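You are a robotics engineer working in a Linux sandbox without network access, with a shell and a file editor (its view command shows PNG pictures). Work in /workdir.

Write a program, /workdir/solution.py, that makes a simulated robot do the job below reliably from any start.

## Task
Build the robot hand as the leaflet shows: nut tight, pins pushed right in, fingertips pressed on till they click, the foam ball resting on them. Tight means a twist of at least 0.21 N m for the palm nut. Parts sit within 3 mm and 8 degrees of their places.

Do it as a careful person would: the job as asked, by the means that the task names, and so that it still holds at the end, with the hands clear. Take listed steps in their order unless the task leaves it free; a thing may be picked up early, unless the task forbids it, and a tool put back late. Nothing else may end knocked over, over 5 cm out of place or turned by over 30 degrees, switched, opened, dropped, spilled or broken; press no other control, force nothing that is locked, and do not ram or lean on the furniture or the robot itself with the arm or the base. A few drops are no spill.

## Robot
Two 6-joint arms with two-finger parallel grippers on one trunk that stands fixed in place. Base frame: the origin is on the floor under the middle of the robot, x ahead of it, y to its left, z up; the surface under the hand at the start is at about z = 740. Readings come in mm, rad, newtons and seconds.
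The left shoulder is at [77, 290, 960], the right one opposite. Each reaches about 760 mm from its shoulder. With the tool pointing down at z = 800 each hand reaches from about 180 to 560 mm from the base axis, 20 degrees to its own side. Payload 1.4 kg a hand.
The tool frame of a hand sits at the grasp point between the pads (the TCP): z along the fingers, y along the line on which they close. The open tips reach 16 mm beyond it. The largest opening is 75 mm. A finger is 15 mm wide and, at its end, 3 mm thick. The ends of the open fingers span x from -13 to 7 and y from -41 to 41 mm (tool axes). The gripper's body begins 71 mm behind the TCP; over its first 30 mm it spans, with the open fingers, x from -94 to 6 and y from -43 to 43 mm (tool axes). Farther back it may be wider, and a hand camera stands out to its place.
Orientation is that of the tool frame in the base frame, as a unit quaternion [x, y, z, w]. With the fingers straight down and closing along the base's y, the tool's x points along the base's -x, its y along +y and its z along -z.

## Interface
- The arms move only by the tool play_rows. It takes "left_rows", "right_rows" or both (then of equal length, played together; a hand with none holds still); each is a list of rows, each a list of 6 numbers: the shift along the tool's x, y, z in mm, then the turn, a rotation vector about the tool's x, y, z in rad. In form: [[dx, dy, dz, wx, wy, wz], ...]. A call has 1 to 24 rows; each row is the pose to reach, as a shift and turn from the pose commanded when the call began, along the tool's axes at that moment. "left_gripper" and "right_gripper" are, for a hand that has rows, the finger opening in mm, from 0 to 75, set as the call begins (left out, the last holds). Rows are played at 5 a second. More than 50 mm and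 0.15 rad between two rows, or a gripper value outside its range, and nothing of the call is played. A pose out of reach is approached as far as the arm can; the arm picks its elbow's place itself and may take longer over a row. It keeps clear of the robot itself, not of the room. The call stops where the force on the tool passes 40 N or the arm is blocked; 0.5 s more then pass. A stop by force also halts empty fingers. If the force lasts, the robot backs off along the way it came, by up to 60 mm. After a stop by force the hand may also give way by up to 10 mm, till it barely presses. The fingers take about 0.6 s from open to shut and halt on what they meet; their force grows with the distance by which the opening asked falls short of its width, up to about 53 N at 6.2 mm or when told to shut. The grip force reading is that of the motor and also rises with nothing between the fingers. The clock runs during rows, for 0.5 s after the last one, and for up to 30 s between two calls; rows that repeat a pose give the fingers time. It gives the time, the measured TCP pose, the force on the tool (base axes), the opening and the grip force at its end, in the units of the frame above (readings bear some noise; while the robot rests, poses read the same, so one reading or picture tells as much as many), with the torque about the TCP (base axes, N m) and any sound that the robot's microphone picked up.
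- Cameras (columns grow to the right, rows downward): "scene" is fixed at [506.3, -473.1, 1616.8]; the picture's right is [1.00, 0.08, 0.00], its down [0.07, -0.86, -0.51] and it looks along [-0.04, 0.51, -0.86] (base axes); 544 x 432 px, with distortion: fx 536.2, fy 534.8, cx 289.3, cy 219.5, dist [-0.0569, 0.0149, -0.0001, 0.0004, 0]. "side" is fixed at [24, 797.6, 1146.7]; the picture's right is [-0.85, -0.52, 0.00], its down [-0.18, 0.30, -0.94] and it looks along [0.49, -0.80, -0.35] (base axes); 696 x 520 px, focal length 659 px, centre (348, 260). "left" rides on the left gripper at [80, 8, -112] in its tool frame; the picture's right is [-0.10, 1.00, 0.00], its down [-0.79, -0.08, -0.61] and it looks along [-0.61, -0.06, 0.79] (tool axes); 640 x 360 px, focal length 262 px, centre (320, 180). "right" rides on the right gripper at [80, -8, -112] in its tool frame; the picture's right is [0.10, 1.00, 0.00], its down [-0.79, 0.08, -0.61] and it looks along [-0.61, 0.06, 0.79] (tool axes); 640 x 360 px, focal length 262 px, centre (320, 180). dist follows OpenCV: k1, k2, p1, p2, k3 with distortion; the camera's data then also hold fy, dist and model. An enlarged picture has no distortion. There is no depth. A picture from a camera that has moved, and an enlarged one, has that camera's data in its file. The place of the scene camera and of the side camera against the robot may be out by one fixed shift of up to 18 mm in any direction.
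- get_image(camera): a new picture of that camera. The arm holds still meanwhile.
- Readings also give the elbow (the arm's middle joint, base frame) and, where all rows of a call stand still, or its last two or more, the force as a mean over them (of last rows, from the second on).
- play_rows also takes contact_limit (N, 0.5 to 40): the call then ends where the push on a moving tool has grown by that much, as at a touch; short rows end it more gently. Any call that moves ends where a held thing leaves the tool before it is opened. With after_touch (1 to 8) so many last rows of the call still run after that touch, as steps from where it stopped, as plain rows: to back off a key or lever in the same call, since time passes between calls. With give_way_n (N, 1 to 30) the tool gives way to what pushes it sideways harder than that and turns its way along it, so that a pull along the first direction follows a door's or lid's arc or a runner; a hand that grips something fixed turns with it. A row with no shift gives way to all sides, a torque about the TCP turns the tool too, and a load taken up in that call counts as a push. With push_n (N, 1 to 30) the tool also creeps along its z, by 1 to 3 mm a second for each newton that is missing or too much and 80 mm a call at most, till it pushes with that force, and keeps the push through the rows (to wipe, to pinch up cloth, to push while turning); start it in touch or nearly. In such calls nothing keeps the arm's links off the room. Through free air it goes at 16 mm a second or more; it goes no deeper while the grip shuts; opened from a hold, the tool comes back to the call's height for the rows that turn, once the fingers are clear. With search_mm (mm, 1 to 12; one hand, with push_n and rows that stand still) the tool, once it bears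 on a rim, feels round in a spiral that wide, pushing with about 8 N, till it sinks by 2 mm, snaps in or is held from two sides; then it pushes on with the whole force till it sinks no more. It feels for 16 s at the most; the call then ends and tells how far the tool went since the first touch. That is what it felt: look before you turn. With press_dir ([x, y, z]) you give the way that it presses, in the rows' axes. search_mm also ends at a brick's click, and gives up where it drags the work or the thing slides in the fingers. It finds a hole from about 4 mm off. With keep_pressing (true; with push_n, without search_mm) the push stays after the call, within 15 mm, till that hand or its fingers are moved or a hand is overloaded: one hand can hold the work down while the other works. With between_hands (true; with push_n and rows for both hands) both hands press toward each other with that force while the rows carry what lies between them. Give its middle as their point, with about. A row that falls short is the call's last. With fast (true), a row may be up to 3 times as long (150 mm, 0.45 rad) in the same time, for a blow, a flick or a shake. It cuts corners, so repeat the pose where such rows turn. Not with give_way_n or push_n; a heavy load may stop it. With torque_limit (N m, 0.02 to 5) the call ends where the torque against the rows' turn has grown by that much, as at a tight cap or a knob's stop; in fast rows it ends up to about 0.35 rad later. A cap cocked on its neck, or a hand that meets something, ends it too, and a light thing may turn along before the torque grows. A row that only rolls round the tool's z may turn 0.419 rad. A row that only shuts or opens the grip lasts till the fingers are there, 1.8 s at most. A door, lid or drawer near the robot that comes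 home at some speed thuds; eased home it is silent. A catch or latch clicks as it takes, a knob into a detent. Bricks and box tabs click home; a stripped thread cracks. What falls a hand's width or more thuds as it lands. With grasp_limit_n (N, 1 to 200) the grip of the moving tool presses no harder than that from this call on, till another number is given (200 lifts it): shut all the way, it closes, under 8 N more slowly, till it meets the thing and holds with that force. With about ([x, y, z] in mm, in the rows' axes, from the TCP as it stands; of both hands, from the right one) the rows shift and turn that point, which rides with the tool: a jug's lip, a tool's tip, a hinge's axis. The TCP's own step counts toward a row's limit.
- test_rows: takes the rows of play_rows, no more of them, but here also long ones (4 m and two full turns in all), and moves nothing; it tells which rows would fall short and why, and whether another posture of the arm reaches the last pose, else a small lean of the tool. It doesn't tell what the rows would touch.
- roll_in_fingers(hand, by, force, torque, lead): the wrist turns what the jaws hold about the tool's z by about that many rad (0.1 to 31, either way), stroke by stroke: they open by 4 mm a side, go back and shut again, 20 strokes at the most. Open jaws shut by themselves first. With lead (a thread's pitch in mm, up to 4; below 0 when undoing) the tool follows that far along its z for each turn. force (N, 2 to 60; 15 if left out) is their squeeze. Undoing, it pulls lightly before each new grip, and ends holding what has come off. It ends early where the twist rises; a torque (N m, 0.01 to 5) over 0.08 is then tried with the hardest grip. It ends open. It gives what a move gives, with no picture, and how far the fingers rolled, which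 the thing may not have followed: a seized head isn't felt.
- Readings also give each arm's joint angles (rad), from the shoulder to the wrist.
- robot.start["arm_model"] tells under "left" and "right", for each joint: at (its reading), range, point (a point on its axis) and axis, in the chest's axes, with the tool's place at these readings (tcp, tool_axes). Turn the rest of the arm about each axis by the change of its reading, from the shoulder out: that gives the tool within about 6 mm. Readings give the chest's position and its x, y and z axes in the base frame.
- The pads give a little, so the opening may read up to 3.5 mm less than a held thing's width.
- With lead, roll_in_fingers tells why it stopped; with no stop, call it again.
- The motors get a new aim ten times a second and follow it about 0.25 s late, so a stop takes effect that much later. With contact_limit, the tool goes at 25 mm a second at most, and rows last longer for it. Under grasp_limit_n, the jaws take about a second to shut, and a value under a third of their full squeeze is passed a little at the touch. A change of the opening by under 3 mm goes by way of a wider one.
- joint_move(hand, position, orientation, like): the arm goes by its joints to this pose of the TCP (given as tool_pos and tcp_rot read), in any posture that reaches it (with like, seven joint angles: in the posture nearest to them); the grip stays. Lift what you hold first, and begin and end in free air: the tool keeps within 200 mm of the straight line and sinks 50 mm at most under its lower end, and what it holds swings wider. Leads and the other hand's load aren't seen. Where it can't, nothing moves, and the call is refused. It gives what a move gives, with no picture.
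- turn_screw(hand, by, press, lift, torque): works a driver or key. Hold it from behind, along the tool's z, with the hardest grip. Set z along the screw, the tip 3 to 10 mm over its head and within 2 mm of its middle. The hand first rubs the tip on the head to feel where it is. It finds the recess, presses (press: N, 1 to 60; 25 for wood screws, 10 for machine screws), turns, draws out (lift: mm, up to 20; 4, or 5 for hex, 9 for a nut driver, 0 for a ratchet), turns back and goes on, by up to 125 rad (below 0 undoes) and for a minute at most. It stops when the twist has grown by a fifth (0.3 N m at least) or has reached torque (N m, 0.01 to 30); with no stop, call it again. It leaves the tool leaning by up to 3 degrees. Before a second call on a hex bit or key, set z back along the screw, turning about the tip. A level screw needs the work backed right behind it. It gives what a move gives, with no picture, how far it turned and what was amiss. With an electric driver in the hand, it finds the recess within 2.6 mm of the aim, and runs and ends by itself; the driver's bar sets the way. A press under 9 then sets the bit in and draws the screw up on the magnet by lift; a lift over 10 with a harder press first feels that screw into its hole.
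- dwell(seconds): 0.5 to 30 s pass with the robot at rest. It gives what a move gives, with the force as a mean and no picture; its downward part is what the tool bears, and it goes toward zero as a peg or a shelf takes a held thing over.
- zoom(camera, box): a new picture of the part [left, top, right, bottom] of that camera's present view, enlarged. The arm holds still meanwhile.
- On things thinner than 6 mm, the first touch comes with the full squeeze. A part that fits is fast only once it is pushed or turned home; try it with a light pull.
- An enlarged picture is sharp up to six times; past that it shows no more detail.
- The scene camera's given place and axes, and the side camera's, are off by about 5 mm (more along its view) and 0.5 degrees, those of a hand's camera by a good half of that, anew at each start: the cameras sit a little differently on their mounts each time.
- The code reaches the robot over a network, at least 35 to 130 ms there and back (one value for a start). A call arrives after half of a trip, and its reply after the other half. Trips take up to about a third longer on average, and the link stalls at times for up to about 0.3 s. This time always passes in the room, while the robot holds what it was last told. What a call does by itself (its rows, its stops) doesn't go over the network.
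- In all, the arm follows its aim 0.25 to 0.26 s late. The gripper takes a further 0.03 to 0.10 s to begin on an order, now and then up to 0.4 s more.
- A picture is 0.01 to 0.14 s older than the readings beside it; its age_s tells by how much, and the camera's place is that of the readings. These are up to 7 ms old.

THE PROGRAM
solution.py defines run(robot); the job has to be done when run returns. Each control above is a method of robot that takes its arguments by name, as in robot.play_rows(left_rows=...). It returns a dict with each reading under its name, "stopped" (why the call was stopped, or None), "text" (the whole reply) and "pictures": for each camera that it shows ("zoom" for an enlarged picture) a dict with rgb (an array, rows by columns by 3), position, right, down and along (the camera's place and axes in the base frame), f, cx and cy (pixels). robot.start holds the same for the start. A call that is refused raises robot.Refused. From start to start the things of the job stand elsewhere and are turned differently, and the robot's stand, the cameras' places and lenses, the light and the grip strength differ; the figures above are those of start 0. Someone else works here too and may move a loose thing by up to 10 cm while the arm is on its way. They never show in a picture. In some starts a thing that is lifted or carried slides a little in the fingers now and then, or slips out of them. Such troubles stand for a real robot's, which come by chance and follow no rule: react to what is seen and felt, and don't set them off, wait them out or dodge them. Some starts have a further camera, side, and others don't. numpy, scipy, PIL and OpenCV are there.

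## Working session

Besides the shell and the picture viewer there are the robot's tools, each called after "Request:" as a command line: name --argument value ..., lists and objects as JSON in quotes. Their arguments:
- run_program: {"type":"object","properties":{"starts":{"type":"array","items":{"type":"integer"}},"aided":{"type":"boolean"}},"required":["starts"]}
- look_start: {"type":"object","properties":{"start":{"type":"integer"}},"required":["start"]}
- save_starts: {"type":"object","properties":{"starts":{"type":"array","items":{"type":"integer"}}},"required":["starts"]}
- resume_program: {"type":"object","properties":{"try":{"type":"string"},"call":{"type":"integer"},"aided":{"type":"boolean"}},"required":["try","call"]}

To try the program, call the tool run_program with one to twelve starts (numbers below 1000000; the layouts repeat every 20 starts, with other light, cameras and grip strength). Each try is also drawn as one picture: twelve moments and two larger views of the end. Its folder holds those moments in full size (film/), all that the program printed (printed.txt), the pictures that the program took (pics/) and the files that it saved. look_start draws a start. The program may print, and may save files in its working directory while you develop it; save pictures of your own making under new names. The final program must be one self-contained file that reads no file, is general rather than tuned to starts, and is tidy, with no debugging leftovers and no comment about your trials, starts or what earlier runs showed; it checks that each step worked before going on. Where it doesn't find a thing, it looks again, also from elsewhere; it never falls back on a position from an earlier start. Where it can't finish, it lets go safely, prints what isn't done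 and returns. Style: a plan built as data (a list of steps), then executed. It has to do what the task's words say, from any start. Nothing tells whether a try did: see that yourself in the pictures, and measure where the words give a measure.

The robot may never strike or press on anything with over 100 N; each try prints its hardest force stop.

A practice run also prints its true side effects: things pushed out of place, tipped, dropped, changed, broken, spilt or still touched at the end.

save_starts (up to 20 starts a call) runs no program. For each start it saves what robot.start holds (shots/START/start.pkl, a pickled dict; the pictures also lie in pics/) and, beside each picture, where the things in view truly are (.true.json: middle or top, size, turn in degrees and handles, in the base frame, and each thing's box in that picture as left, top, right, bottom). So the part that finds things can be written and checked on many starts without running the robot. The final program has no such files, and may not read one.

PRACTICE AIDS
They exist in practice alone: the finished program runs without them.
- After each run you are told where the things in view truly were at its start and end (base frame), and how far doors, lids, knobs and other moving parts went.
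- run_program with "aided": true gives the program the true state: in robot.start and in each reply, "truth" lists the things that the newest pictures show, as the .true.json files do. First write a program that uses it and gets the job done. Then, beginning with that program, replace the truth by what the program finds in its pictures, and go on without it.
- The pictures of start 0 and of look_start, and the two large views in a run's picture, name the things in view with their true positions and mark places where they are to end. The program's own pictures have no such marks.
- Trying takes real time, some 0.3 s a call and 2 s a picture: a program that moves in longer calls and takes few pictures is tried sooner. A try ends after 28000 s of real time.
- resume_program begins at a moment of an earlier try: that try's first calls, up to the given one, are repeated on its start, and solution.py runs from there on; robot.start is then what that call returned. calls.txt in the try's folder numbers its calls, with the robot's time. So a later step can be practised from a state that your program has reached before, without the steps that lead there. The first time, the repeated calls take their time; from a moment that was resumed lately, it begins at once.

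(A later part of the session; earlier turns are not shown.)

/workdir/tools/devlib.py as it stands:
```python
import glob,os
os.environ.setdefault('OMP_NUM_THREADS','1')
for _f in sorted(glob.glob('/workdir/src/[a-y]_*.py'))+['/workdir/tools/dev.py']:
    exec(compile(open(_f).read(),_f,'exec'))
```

View /workdir/start0/pics/000_scene.png

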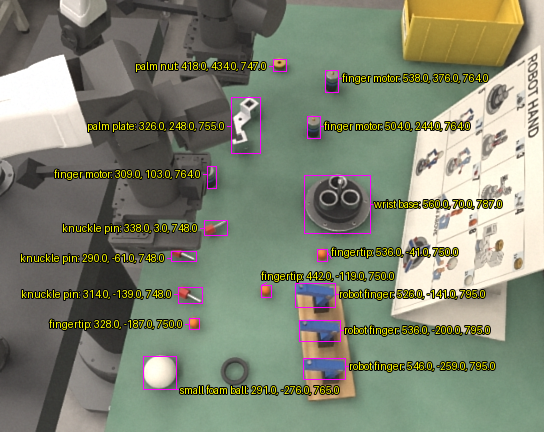

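```bash
cd /workdir; ls v | head -80; ls shots/0 shots/0/pics; ls runs; cat shots/0/pics/*scene.true.json | head -c 3500; cat tools/model_fit.py tools/fit_finger.py tools/fit_small.py tools/feas.py tools/mont.py
```

```text
a.png
b.png
c.png
shots/0:
pics
start.pkl

shots/0/pics:
000_left.json
000_left.png
000_left.true.json
000_right.json
000_right.png
000_right.true.json
000_scene.json
000_scene.png
000_scene.true.json
000_side.json
000_side.png
000_side.true.json
002_start0
003_start0
004_start14
004_start16
004_start18
004_start4
005_start14
005_start4
006_start14
006_start4
007_start14
007_start4
008_start14
008_start4
009_start14
009_start4
010_start4
011_start4
012_start14
012_start16
012_start4
012_start9
{"time_s": 0.0, "things": [{"name": "wrist base", "centre": [560.0, 70.0, 787.0], "size": [124.0, 124.0, 93.0], "yaw": -113.0, "tilt": 0, "foot_top_z": [740.0, 833.0], "box": [304, 175, 370, 233]}, {"name": "palm plate", "centre": [326.0, 248.0, 755.0], "size": [131.0, 113.0, 31.0], "yaw": 83.0, "tilt": 0, "foot_top_z": [740.0, 771.0], "box": [231, 97, 260, 153]}, {"name": "finger motor", "centre": [504.0, 244.0, 764.0], "size": [26.0, 26.0, 49.0], "yaw": 129.0, "tilt": 0, "foot_top_z": [740.0, 789.0], "box": [307, 116, 320, 138]}, {"name": "robot finger", "centre": [526.0, -141.0, 795.0], "size": [62.0, 14.0, 95.0], "yaw": 10.0, "tilt": 2, "foot_top_z": [747.0, 844.0], "box": [295, 283, 335, 307]}, {"name": "knuckle pin", "centre": [338.0, 3.0, 748.0], "size": [18.0, 16.0, 44.0], "yaw": -55.0, "tilt": 90, "foot_top_z": [740.0, 756.0], "box": [204, 220, 227, 235]}, {"name": "finger motor", "centre": [309.0, 103.0, 764.0], "size": [26.0, 26.0, 49.0], "yaw": -2.0, "tilt": 0, "foot_top_z": [740.0, 789.0], "box": [207, 166, 216, 188]}, {"name": "robot finger", "centre":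 [536.0, -200.0, 795.0], "size": [62.0, 14.0, 95.0], "yaw": 10.0, "tilt": 2, "foot_top_z": [747.0, 844.0], "box": [299, 320, 340, 341]}, {"name": "knuckle pin", "centre": [290.0, -61.0, 748.0], "size": [18.0, 16.0, 44.0], "yaw": -111.0, "tilt": 90, "foot_top_z": [740.0, 756.0], "box": [171, 251, 196, 261]}, {"name": "finger motor", "centre": [538.0, 376.0, 764.0], "size": [26.0, 26.0, 49.0], "yaw": -88.0, "tilt": 0, "foot_top_z": [740.0, 789.0], "box": [325, 70, 338, 92]}, {"name": "robot finger", "centre": [546.0, -259.0, 795.0], "size": [62.0, 14.0, 95.0], "yaw": 10.0, "tilt": 2, "foot_top_z": [747.0, 844.0], "box": [303, 358, 345, 379]}, {"name": "knuckle pin", "centre": [314.0, -139.0, 748.0], "size": [18.0, 16.0, 44.0], "yaw": -114.0, "tilt": 90, "foot_top_z": [740.0, 756.0], "box": [178, 287, 202, 303]}, {"name": "small foam ball", "centre": [291.0, -276.0, 765.0], "size": [50.0, 50.0, 50.0], "yaw": -91.0, "tilt": 0, "foot_top_z": [740.0, 790.0], "box": [143, 356, 176, 389]}, {"name": "fingertip", "centre": [536.0, -41.0, 750.0], "size": [16.0, 16.0, 21.0], "yaw": 130.0, "tilt": 0, "foot_top_z": [740.0, 761.0], "box": [317, 249, 327, 261]}, {"name": "fingertip", "centre": [442.0, -119.0, 750.0], "size": [16.0, 16.0, 21.0], "yaw": 89.0, "tilt": 0, "foot_top_z": [740.0, 761.0], "box": [261, 285, 271, 297]}, {"name": "fingertip", "centre": [328.0, -187.0, 750.0], "size": [16.0, 16.0, 21.0], "yaw": -76.0, "tilt": 0, "foot_top_z": [740.0, 761.0], "box": [189, 318, 199, 329]}, {"name": "palm nut", "centre": [418.0, 434.0, 747.0], "size": [28.0, 28.0, 14.0], "yaw": 75.0, "tilt": 0, "foot_top_z": [740.0, 754.0], "box": [273, 59, 286, 71]}]}import sys,pickle,json,glob; sys.path.insert(0,'/workdir/tools')
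import devlib
from exp import *
from mont import mont
from PIL import Image
def loadpic(path):
    p=json.load(open(path+'.json')); p={k:(np.array(v) if isinstance(v,list) else v) for k,v in p.items()}; p['rgb']=np.array(Image.open(path+'.png').convert('RGB')); return p
def draw(view,items,up=2,crop=True,screens=(),most=2000):
    im=cv2.resize(view.rgb,None,fx=up,fy=up,interpolation=cv2.INTER_CUBIC); allp=[]
    for shape,T in items:
        tr=Trace(view,shape,T,screens,most=most)
        if len(tr.points)==0: continue
        tr.seek(4); m,t=tr.misses(T,max(1,0.3*view.scale(T[:3,3])))
        for p,tt in zip(tr.pixels,t):
            cv2.circle(im,tuple(np.round(((p+.5)*up-.5)*16).astype(int).tolist()),14,(0,255,0) if tt>.3 else (255,0,255),-1,cv2.LINE_AA,4)
        allp.append(tr.pixels)
    if crop and allp:
        a=np.vstack(allp)*up; lo=np.maximum(a.min(0)-20,0).astype(int); hi=(a.max(0)+20).astype(int); im=im[lo[1]:hi[1],lo[0]:hi[0]]
    return Image.fromarray(im)
def bundle(make,P,obs,free,iters=4,reach=2.5,sig=1.0,screens=None):
    """obs: list of [view,T,weight]"""
    orig=devlib.spread
    for it in range(iters):
        rec=[]
        def r1(l): a=orig(l); rec.append(a); return a
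        devlib.spread=r1; sh=make(**P); alt=[]
        for k in free:
            q=iter(rec); devlib.spread=lambda l:next(q); alt.append(make(**{**P,k:P[k]+0.01}))
        devlib.spread=orig
        H=np.eye(len(free))/sig**2; g=np.zeros(len(free)); sc=[]
        rr=reach*(1 if it<iters/2 else .4)
        for o in obs:
            v,T,W=o[:3]; scr=o[3] if len(o)>3 else ()
            if it>=iters/2: f=refine([(v,scr)],sh,T,W,reach=rr); o[1]=T=f.T; sc.append(f.score)
            tr=Trace(v,sh,T,scr,most=900); s=v.scale(T[:3,3]); tr.seek(max(3,rr*s)); blur=max(1,rr*s*.4); m,t=tr.misses(T,blur); J=tr.slopes(T); eye=carry(inv(T),v.T[:3,3])
            K=[]; n0=len(sh.outline(eye)[0])
            for a in alt:
                pts=a.outline(eye)[0]
                K.append(((pts[tr.kept]-tr.points)*J[:,:3]).sum(1)/0.01 if len(pts)==n0 else np.zeros(len(m)))
            K=np.array(K).T; w=(t/(blur*1.5)**2)[:,None]
            A=J.T@(J*w)+W; B=J.T@(K*w); Ai=np.linalg.inv(A); b=J.T@(m*w[:,0])
            H+=K.T@(K*w)-B.T@Ai@B; g+=K.T@(m*w[:,0])-B.T@Ai@b; o[0]._upd=(Ai,B,b)
        d=np.linalg.solve(H,g)
        for k,x in zip(free,d): P[k]+=x
        for o in obs: Ai,B,b=o[0]._upd; o[1]=o[1]@from_row(Ai@(b-B@d))
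    sd=np.sqrt(np.diag(np.linalg.inv(H)))
    print(' '.join(f'{k}={P[k]:.2f}({s:.2f})' for k,s in zip(free,sd))); print('scores',np.round(sc,2))
    return make(**P)
def init_hand(v,sh,T0,reach=40,scr=(),W=None,yaws=(0,),grain=1.5):
    W=stiffness(10,5) if W is None else W
    T=slide(v,sh,[T0],scr,reach=reach,grain=grain)[0]
    c=v.T[:3,3]; T=shift(*c)@swing(T0[:3,3]-c,T[:3,3]-c)@shift(*-c)@T0; T=slide(v,sh,[T@turn(EZ*y*DEG) for y in yaws],scr,reach=8,grain=grain*.7)[0]
    return refine([(v,scr)],sh,T,W,reach=3*grain)
from model_fit import *
def make(w,tx,tz,ex,ez,e2x,e2z,ax,top,bx,bz,cx,dx,dz,px,pr,pz,rx,rz,rr,tz2):
    out=[(tx,0),(tx,tz),(ex,ez),(e2x,e2z),(ax,top),(bx,top),(bx,bz),(cx,bz),(dx,dz),(-tx,tz2),(-tx,0)]
    s=Shape()
    for y in(-w,w): s.line(*[(x,y,z) for x,z in out],closed=True)
    for x,z in out: s.line((x,-w,z),(x,w,z))
    for idx in((0,1,9,10),(1,2,8,9),(2,3,4,5,6,7,8)): s.solid([(out[i][0],y,out[i][1]) for i in idx for y in(-w,w)])
    s.add(Shape().lathe((pr,top),(pr,pz-1)).rings((pr,top),(pr-1,pz)),shift(px))
    s.add(Shape().rings((rr,-w-.3),(rr,w+.3)),shift(rx,0,rz)@turn(EX*np.pi/2))
    return s
P=dict(w=6.5,tx=7,tz=27,ex=19,ez=58,e2x=17,e2z=64,ax=-27,top=87,bx=-43,bz=79,cx=-35,dx=3,dz=56,px=-36,pr=3,pz=95,rx=12,rz=59,rr=5,tz2=28)
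sh=make(**P); obs=[]
def T_of(t): return standing(*t['centre'][:2],t['yaw']*DEG,795.4)@turn(-EY*2*DEG)@shift(12,0,-47.5)
def hold(T): return Shape().add(Shape().solid(corners((-13,13),(-13,13),(0,21))),T)
fs=[dict(centre=c,yaw=10) for c in([526,-141],[536,-200],[546,-259])]
for n,t in(('010',fs[0]),('014',fs[2]),('014',fs[1])):
    v=View(loadpic(f'runs/002_start0/pics/{n}_zoom')); T=slide(v,sh,[T_of(t)],[hold(T_of(t))],reach=10)[0]; obs.append([v,T,stiffness(3,.5),[hold(T)]])
log=pickle.load(open(f'runs/004_start4/log.pkl','rb'))
for e in log:
    if e['tag']=='robot finger':
        T=T_of(things(log[0],'robot finger')[2]); v=View(e['pic']); f=init_hand(v,Shape().add(sh).solid(corners((-13,13),(-13,13),(-1,21))),T,yaws=(-3,0,3),reach=25,W=stiffness(5,2)); print(round(f.score,2),end=' ')
        obs.append([v,f.T,stiffness(5,3),[hold(f.T)]])
sh=bundle(make,P,obs,[k for k in P if k not in('pz',)],iters=16,reach=3)
mont([draw(o[0],[(sh,o[1])],up=6/o[0].scale(o[1][:3,3]),screens=o[3]) for o in obs],'v/b.png',3)
from model_fit import *
log=pickle.load(open(f'runs/004_start4/log.pkl','rb')); ims=[]
def doit(make,P,fixed,side,tag,T_of,k=0,reach=1.5,yaws=(0,)):
    sh=make(**P); obs=[]
    for n,t in side:
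        v=View(loadpic(f'runs/002_start0/pics/{n}_zoom')); T=slide(v,sh,[T_of(t)],reach=15,grain=.6)[0]; obs.append([v,T,stiffness(3,.5)])
    for e in log:
        if e['tag']==tag:
            v=View(e['pic']); f=init_hand(v,sh,T_of(things(log[0],tag)[k]),reach=25,grain=.8,yaws=yaws); print(round(f.score,2),end=' ')
            obs.append([v,f.T,stiffness(10,5)])
    sh=bundle(make,P,obs,[k for k in P if k not in fixed],iters=12,reach=reach)
    for o in obs[:1]+obs[-3:]: ims.append(draw(o[0],[(sh,o[1])],up=8/o[0].scale(o[1][:3,3])))
def motor(r,h,b0,b1,g0,br,sr,sh,st,c,tc):
    return Shape().lathe((r,c),(r,h-tc)).rings((r,c),(br,b0),(br,b1),(r,g0),(r,h-tc),(sr,h),(st,sh)).lathe((sr,h),(sr,sh-1.3),(st,sh))
doit(motor,dict(r=12.5,h=42,b0=20,b1=27,g0=30,br=12.8,sr=3,sh=49,st=1.8,c=.8,tc=.5),['sh'],[('011',dict(centre=[309,103])),('012',dict(centre=[538,376]))],'motor',lambda t:standing(*t['centre'][:2]))
def nut(r,h,hr,c,tc,tr):
    return Shape().lathe((r,c),(r,h-tc)).rings((r,c),(tr,h-tc),(hr,h))
doit(nut,dict(r=14,h=14,hr=4.4,c=.8,tc=.5,tr=13.7),['h'],[('012',dict(centre=[418,434]))],'nut',lambda t:standing(*t['centre'][:2]))
def pin(R,h,r,L,c,tr):
    a=np.arange(6)*np.pi/3; s=Shape().solid(np.vstack([circle(R,z,a) for z in(-h,0)]))
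    for z in(-h,0): s.line(*circle(R,z,a),closed=True)
    for p,q in zip(circle(R,-h,a),circle(R,0,a)): s.line(p,q)
    return Shape().add(s.lathe((r,0),(r,L-c),(tr,L)).rings((tr,L)),turn(EY*np.pi/2)@turn(EZ*np.pi/2))
doit(pin,dict(R=9.2,h=18,r=3,L=26,c=1.5,tr=1.5),[],[('011',dict(centre=[338,3],yaw=-55)),('011',dict(centre=[290,-61],yaw=-111)),('011',dict(centre=[314,-139],yaw=-114))],'pin',lambda t:standing(*t['centre'][:2],(t['yaw']+90)*DEG,748)@shift(-4),k=1,yaws=(-5,0,5),reach=2.5)
def tip(r,z,h,c):
    a=np.linspace(0,np.pi/2*.97,9)
    return Shape().lathe((r,c),*zip(r*np.cos(a),z+(h-z)*np.sin(a))).rings((r,c))
doit(tip,dict(r=8,z=13,h=21,c=0.0),['c'],[('011',dict(centre=[442,-119])),('011',dict(centre=[328,-187])),('008',dict(centre=[536,-41])),('010',dict(centre=[442,-119]))],'none',lambda t:standing(*t['centre'][:2]))
mont(ims,'v/a.png',4)
import sys; sys.path.insert(0,'/workdir/tools')
from devlib import *
class Rb:
    def __init__(s,k): s.start=pickle.load(open(f'/workdir/shots/{k}/start.pkl','rb'))
import json,glob
def truth(k):
    seen={}
    for f in glob.glob(f'/workdir/shots/{k}/pics/*.true.json'):
        d=json.load(open(f)); d=d if isinstance(d,list) else d.get('things',d)
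        for t in d:
            c=t.get('centre',t.get('middle')); t['centre']=c; t['yaw']=t.get('yaw',t.get('turn')); seen[t['name'],tuple(c)]=t
    return sorted(seen.values(),key=lambda t:'base' not in t['name'])
def table(arms,kind,poses,out):
    return np.array([[np.where(np.minimum(a.slack(poses@g.tool),a.slack(poses@shift(z=out)@g.tool))>0.05,g.cost,np.inf) for g in kind.grasps] for a in arms]).reshape(-1,*poses.shape[:-2])
if __name__=='__main__':
  G=np.array([(x,y,a) for x in range(240,520,20) for y in range(-200,300,20) for a in range(0,120,10)]); C=np.array([standing(x,y,a*DEG) for x,y,a in G])
  S=np.array([turn(EZ*k*THIRD)@shift(53,0,79) for k in range(3)]); w=Worker(Rb(0))
  tf=table(w.arms,FINGER,C[:,None]@S,40); tn=table(w.arms,NUT,C[:,None]@np.array([shift(z=79)@t for t in NUT.turns]),30)[[0,8]]; nut=(np.isfinite(tn).sum(-1)>=12).any(0)
  for k in range(20):
    ps=truth_parts(truth(k)); fs=np.array([p.T for p in ps if p.kind is FINGER]); pk=table(w.arms,FINGER,fs,40)
    m=np.maximum(pk[:,None,:,None],tf[:,:,None,:]).min(0)
    import itertools
    c=np.min([m[:,[0,1,2],list(p)].sum(1) for p in itertools.permutations(range(3))],0); c[~nut]=np.inf
    d=np.min([np.linalg.norm(G[:,:2]-p.centre[:2],axis=1)-p.kind.radius for p in ps[1:]],0); ok=np.isfinite(c)
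    i=np.argmin(np.where(d>75,c,np.inf)+1e-4*np.linalg.norm(G[:,:2]-ps[0].T[:2,3],axis=1))
    print(k,len(ps),'base',ps[0].T[:2,3],'lean L',np.sqrt(pk[:16].min(0))/DEG,'R',np.sqrt(pk[16:].min(0))/DEG,'ok',ok.sum(),'free',(ok&(d>75)).sum(),G[i],round(c[i],2))
import sys
from PIL import Image
def mont(files,out,cols=2,scale=1.0):
    ims=[f if isinstance(f,Image.Image) else Image.open(f).convert('RGB') for f in files]
    if scale!=1: ims=[i.resize((int(i.width*scale),int(i.height*scale)),Image.LANCZOS) for i in ims]
    w=max(i.width for i in ims);h=max(i.height for i in ims)
    rows=(len(ims)+cols-1)//cols
    M=Image.new('RGB',(w*cols,h*rows))
    for k,i in enumerate(ims): M.paste(i,((k%cols)*w,(k//cols)*h))
    M.save(out)
if __name__=='__main__':
    mont(sys.argv[4:],sys.argv[1],int(sys.argv[2]),float(sys.argv[3]))
```

```bash
cd /workdir; ls runs/002_start0/pics/*.png runs/003_start0/pics/*.png | head -60; ls pics | head; ls runs/012_start4; ls runs/012_start4/pics | wc -l; du -sh runs
```

```text
runs/002_start0/pics/000_left.png
runs/002_start0/pics/000_right.png
runs/002_start0/pics/000_scene.png
runs/002_start0/pics/000_side.png
runs/002_start0/pics/001_zoom.png
runs/002_start0/pics/002_zoom.png
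runs/002_start0/pics/003_zoom.png
runs/002_start0/pics/004_zoom.png
runs/002_start0/pics/005_zoom.png
runs/002_start0/pics/006_zoom.png
runs/002_start0/pics/007_zoom.png
runs/002_start0/pics/008_zoom.png
runs/002_start0/pics/009_zoom.png
runs/002_start0/pics/010_zoom.png
runs/002_start0/pics/011_zoom.png
runs/002_start0/pics/012_zoom.png
runs/002_start0/pics/013_zoom.png
runs/002_start0/pics/014_zoom.png
runs/002_start0/pics/015_zoom.png
runs/003_start0/pics/000_left.png
runs/003_start0/pics/000_right.png
runs/003_start0/pics/000_scene.png
runs/003_start0/pics/000_side.png
runs/003_start0/pics/076_left.png
runs/003_start0/pics/077_zoom.png
runs/003_start0/pics/079_left.png
runs/003_start0/pics/081_left.png
runs/003_start0/pics/083_left.png
calls.txt
dev.txt
film
film.png
fit
pics
printed.txt
solution.py
state_119.pkl
state_141.pkl
state_228.pkl
state_263.pkl
state_299.pkl
state_330.pkl
state_66.pkl
state_88.pkl
152
633M	runs
```

```bash
cd /workdir; python tools/mont.py v/a.png 3 0.9 runs/002_start0/pics/00{1,2,3,4,5,6}_zoom.png
```

```text
(no output)
```

View /workdir/v/a.png

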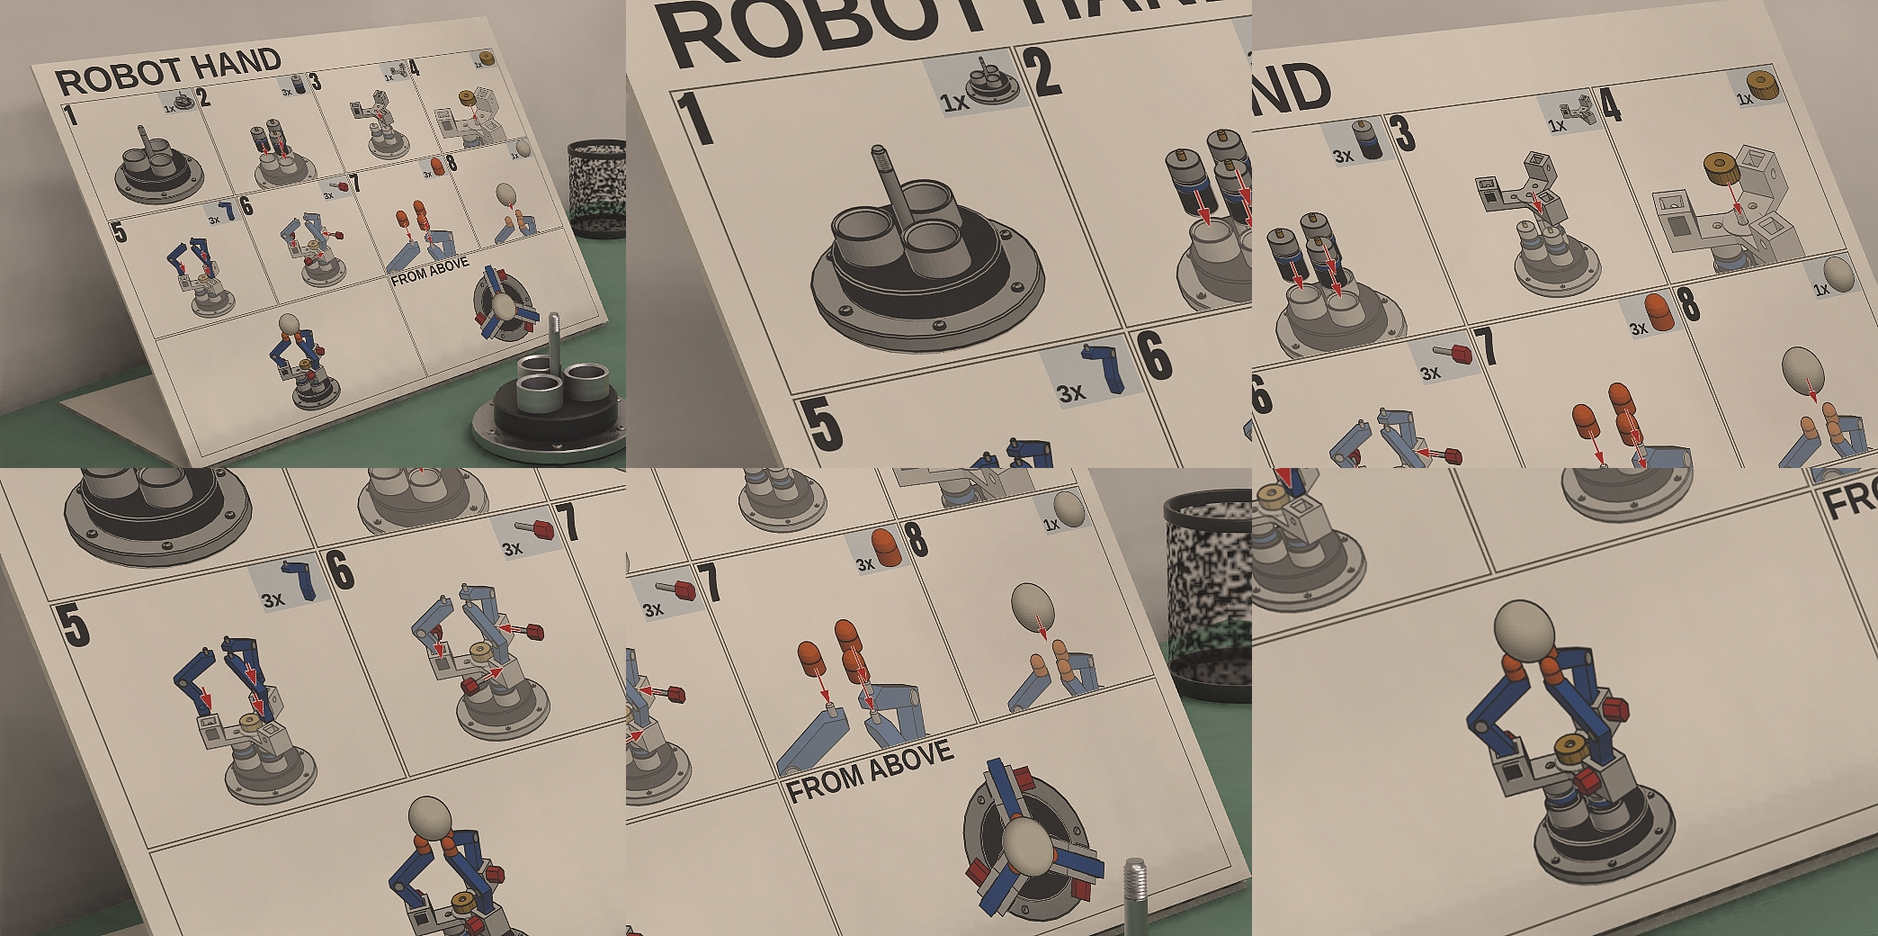

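```bash
cd /workdir; grep -n -i -E "finger|pin" runs/012_start4/dev.txt | cut -c1-150 | head -70; ls runs/012_start4/pics | grep png | tail -22 | tr '\n' ' '
```

```text
133:finger left True 0.39 0.33 3 0.0 s
134:  fit 86 t=366 l finger s=0.77 n=281 d=[-0.8 -1.8 -2.6] r=[ 0.2 -0.2 -0.5] z=5.7 tilt=[-2.1 -0.6]
135:  fit 87 t=369 l finger s=0.71 n=325 d=[0.  0.3 0.2] r=[-0.   0.2  0.3] z=5.9 tilt=[-2.  -0.5]
137:  fit 88 t=377 l finger* s=0.66 n=315 d=[ 0.7 -0.8  1.4] r=[-1.7 -2.3 -0.3] z=132.3 tilt=[-1.2  1.3]
139:  fit 90 t=380 l finger* s=0.64 n=318 d=[-0.2 -0.1  0. ] r=[ 0.  -0.1  0.1] z=108.1 tilt=[-0.2 -0. ]
141:  fit 92 t=383 l finger* s=0.67 n=316 d=[ 0.2 -0.5  0.1] r=[-0.6 -0.5  0.1] z=107.9 tilt=[-0.3  0.4]
143:  fit 94 t=384 l finger* s=0.68 n=315 d=[ 0.1 -0.2 -0. ] r=[-0.2 -0.2  0. ] z=108.1 tilt=[-0.1  0.2]
156:  fit 97 t=400 l finger s=0.66 n=305 d=[-0.2  0.6 -4.7] r=[-0.1  0.1  0.3] z=73.8 tilt=[ 0.2 -0.3]
157:finger seated [-0.5  0.1 -4.7 -0.1 -0.   0.3] 0.66
158:=== saved finger 263
159:finger right True 0.14 0.14 2 0.0 s
160:  fit 98 t=412 r finger s=0.61 n=430 d=[-0.3 -0.4 -3.4] r=[-0.3 -1.1 -0.1] z=5.0 tilt=[-3.  -0.1]
161:  fit 99 t=415 r finger s=0.68 n=360 d=[ 0.1 -0.1 -0.1] r=[-0.  -0.1  0. ] z=5.0 tilt=[-3.2 -0.1]
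163:  fit 100 t=425 r finger* s=0.64 n=388 d=[ 0.5 -1.2  1.2] r=[ 0.8 -1.3  0.4] z=136.1 tilt=[-1.1 -1.1]
165:  fit 102 t=427 r finger* s=0.57 n=391 d=[ 0.4 -0.2 -0.7] r=[-0.  -0.1  0.3] z=104.9 tilt=[-1.1  0.5]
167:  fit 104 t=430 r finger* s=0.54 n=387 d=[ 0.4 -0.5 -0.6] r=[-0.1  0.1  0.3] z=101.3 tilt=[-1.5  0.8]
180:  fit 107 t=446 r finger s=0.73 n=349 d=[ 0.1 -3.4  1. ] r=[3.4 0.3 1.5] z=76.9 tilt=[-1.1 -2.7]
181:finger seated [-0.6  0.2  1.5  1.4 -3.1  1.4] 0.73
182:=== saved finger 299
183:pin left True 0.1 0.48 8 0.2 s
184:  fit 108 t=464 l pin s=0.67 n=205 d=[-1.8  0.6 -5. ] r=[-0.2  0.4  0.2] z=3.0 tilt=[-55.6 -14. ]
185:  fit 109 t=467 l pin s=0.49 n=205 d=[-0.5 -0.2  0.6] r=[ 0.1  0.7 -0.9] z=3.6 tilt=[-55.8 -13.1]
187:  fit 110 t=475 l pin* s=0.60 n=175 d=[-0.2  0.2 -0.8] r=[-1.6  1.5  0.3] z=87.5 tilt=[-43.1 -37.7]
189:  fit 112 t=478 l pin* s=0.63 n=38 d=[ 0.  -0.1  0.1] r=[-0.1  0.1  0.1] z=93.3 tilt=[-42.3 -38.6]
200:  fit 115 t=492 l pin s=0.30 n=57 d=[-5.3 -3.9 -0.2] r=[-2.4 -1.9  0.4] z=94.3 tilt=[-43. -38.]
201:pin seated [ 0.1  0.6  6.6  0.4 -0.1  3. ] 0.3
202:=== saved pin 330
203:pin right False 0.01 0.01 0 0.6 s
204:  fit 116 t=507 r pin s=0.72 n=199 d=[-0.4  0.6 -4.5] r=[-0.3 -0.4 -0.1] z=3.4 tilt=[-57.1   4.1]
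205:  fit 117 t=510 r pin s=0.67 n=195 d=[ 0.4 -0.   1. ] r=[ 0.1 -0.4  0.1] z=4.4 tilt=[-57.2   4. ]
206:pin left True 0.01 0.45 8 0.1 s
207:  fit 118 t=542 l pin s=0.57 n=205 d=[ 3.7 -2.6 -4.3] r=[-0.7 -0.7 -0.8] z=2.4 tilt=[ -0.8 -57.3]
208:  fit 119 t=545 l pin s=0.52 n=205 d=[-0.4 -0.2  0.7] r=[0.2 0.2 0.3] z=3.2 tilt=[ -0.5 -57.3]
210:  fit 120 t=556 l pin* s=0.58 n=177 d=[-0.3  0.2  0.3] r=[-1.9  1.8 -0.7] z=95.6 tilt=[ 54.2 -18.6]
212:  fit 122 t=560 l pin* s=0.57 n=163 d=[-0.4 -0.  -0.1] r=[-2.  -1.2  1.2] z=88.0 tilt=[ 55.3 -14.9]
277_zoom.png 282_zoom.png 286_zoom.png 288_zoom.png 302_zoom.png 306_zoom.png 310_zoom.png 318_zoom.png 321_zoom.png 326_zoom.png 340_zoom.png 346_zoom.png 349_zoom.png 357_zoom.png 361_zoom.png 373_zoom.png 378_zoom.png 381_zoom.png 400_zoom.png 404_zoom.png 412_zoom.png 417_zoom.png 
```

```bash
cd /workdir; python tools/mont.py v/a.png 2 1 runs/012_start4/fit/{086,090,097,099,107,108}.jpg
```

```text
(no output)
```

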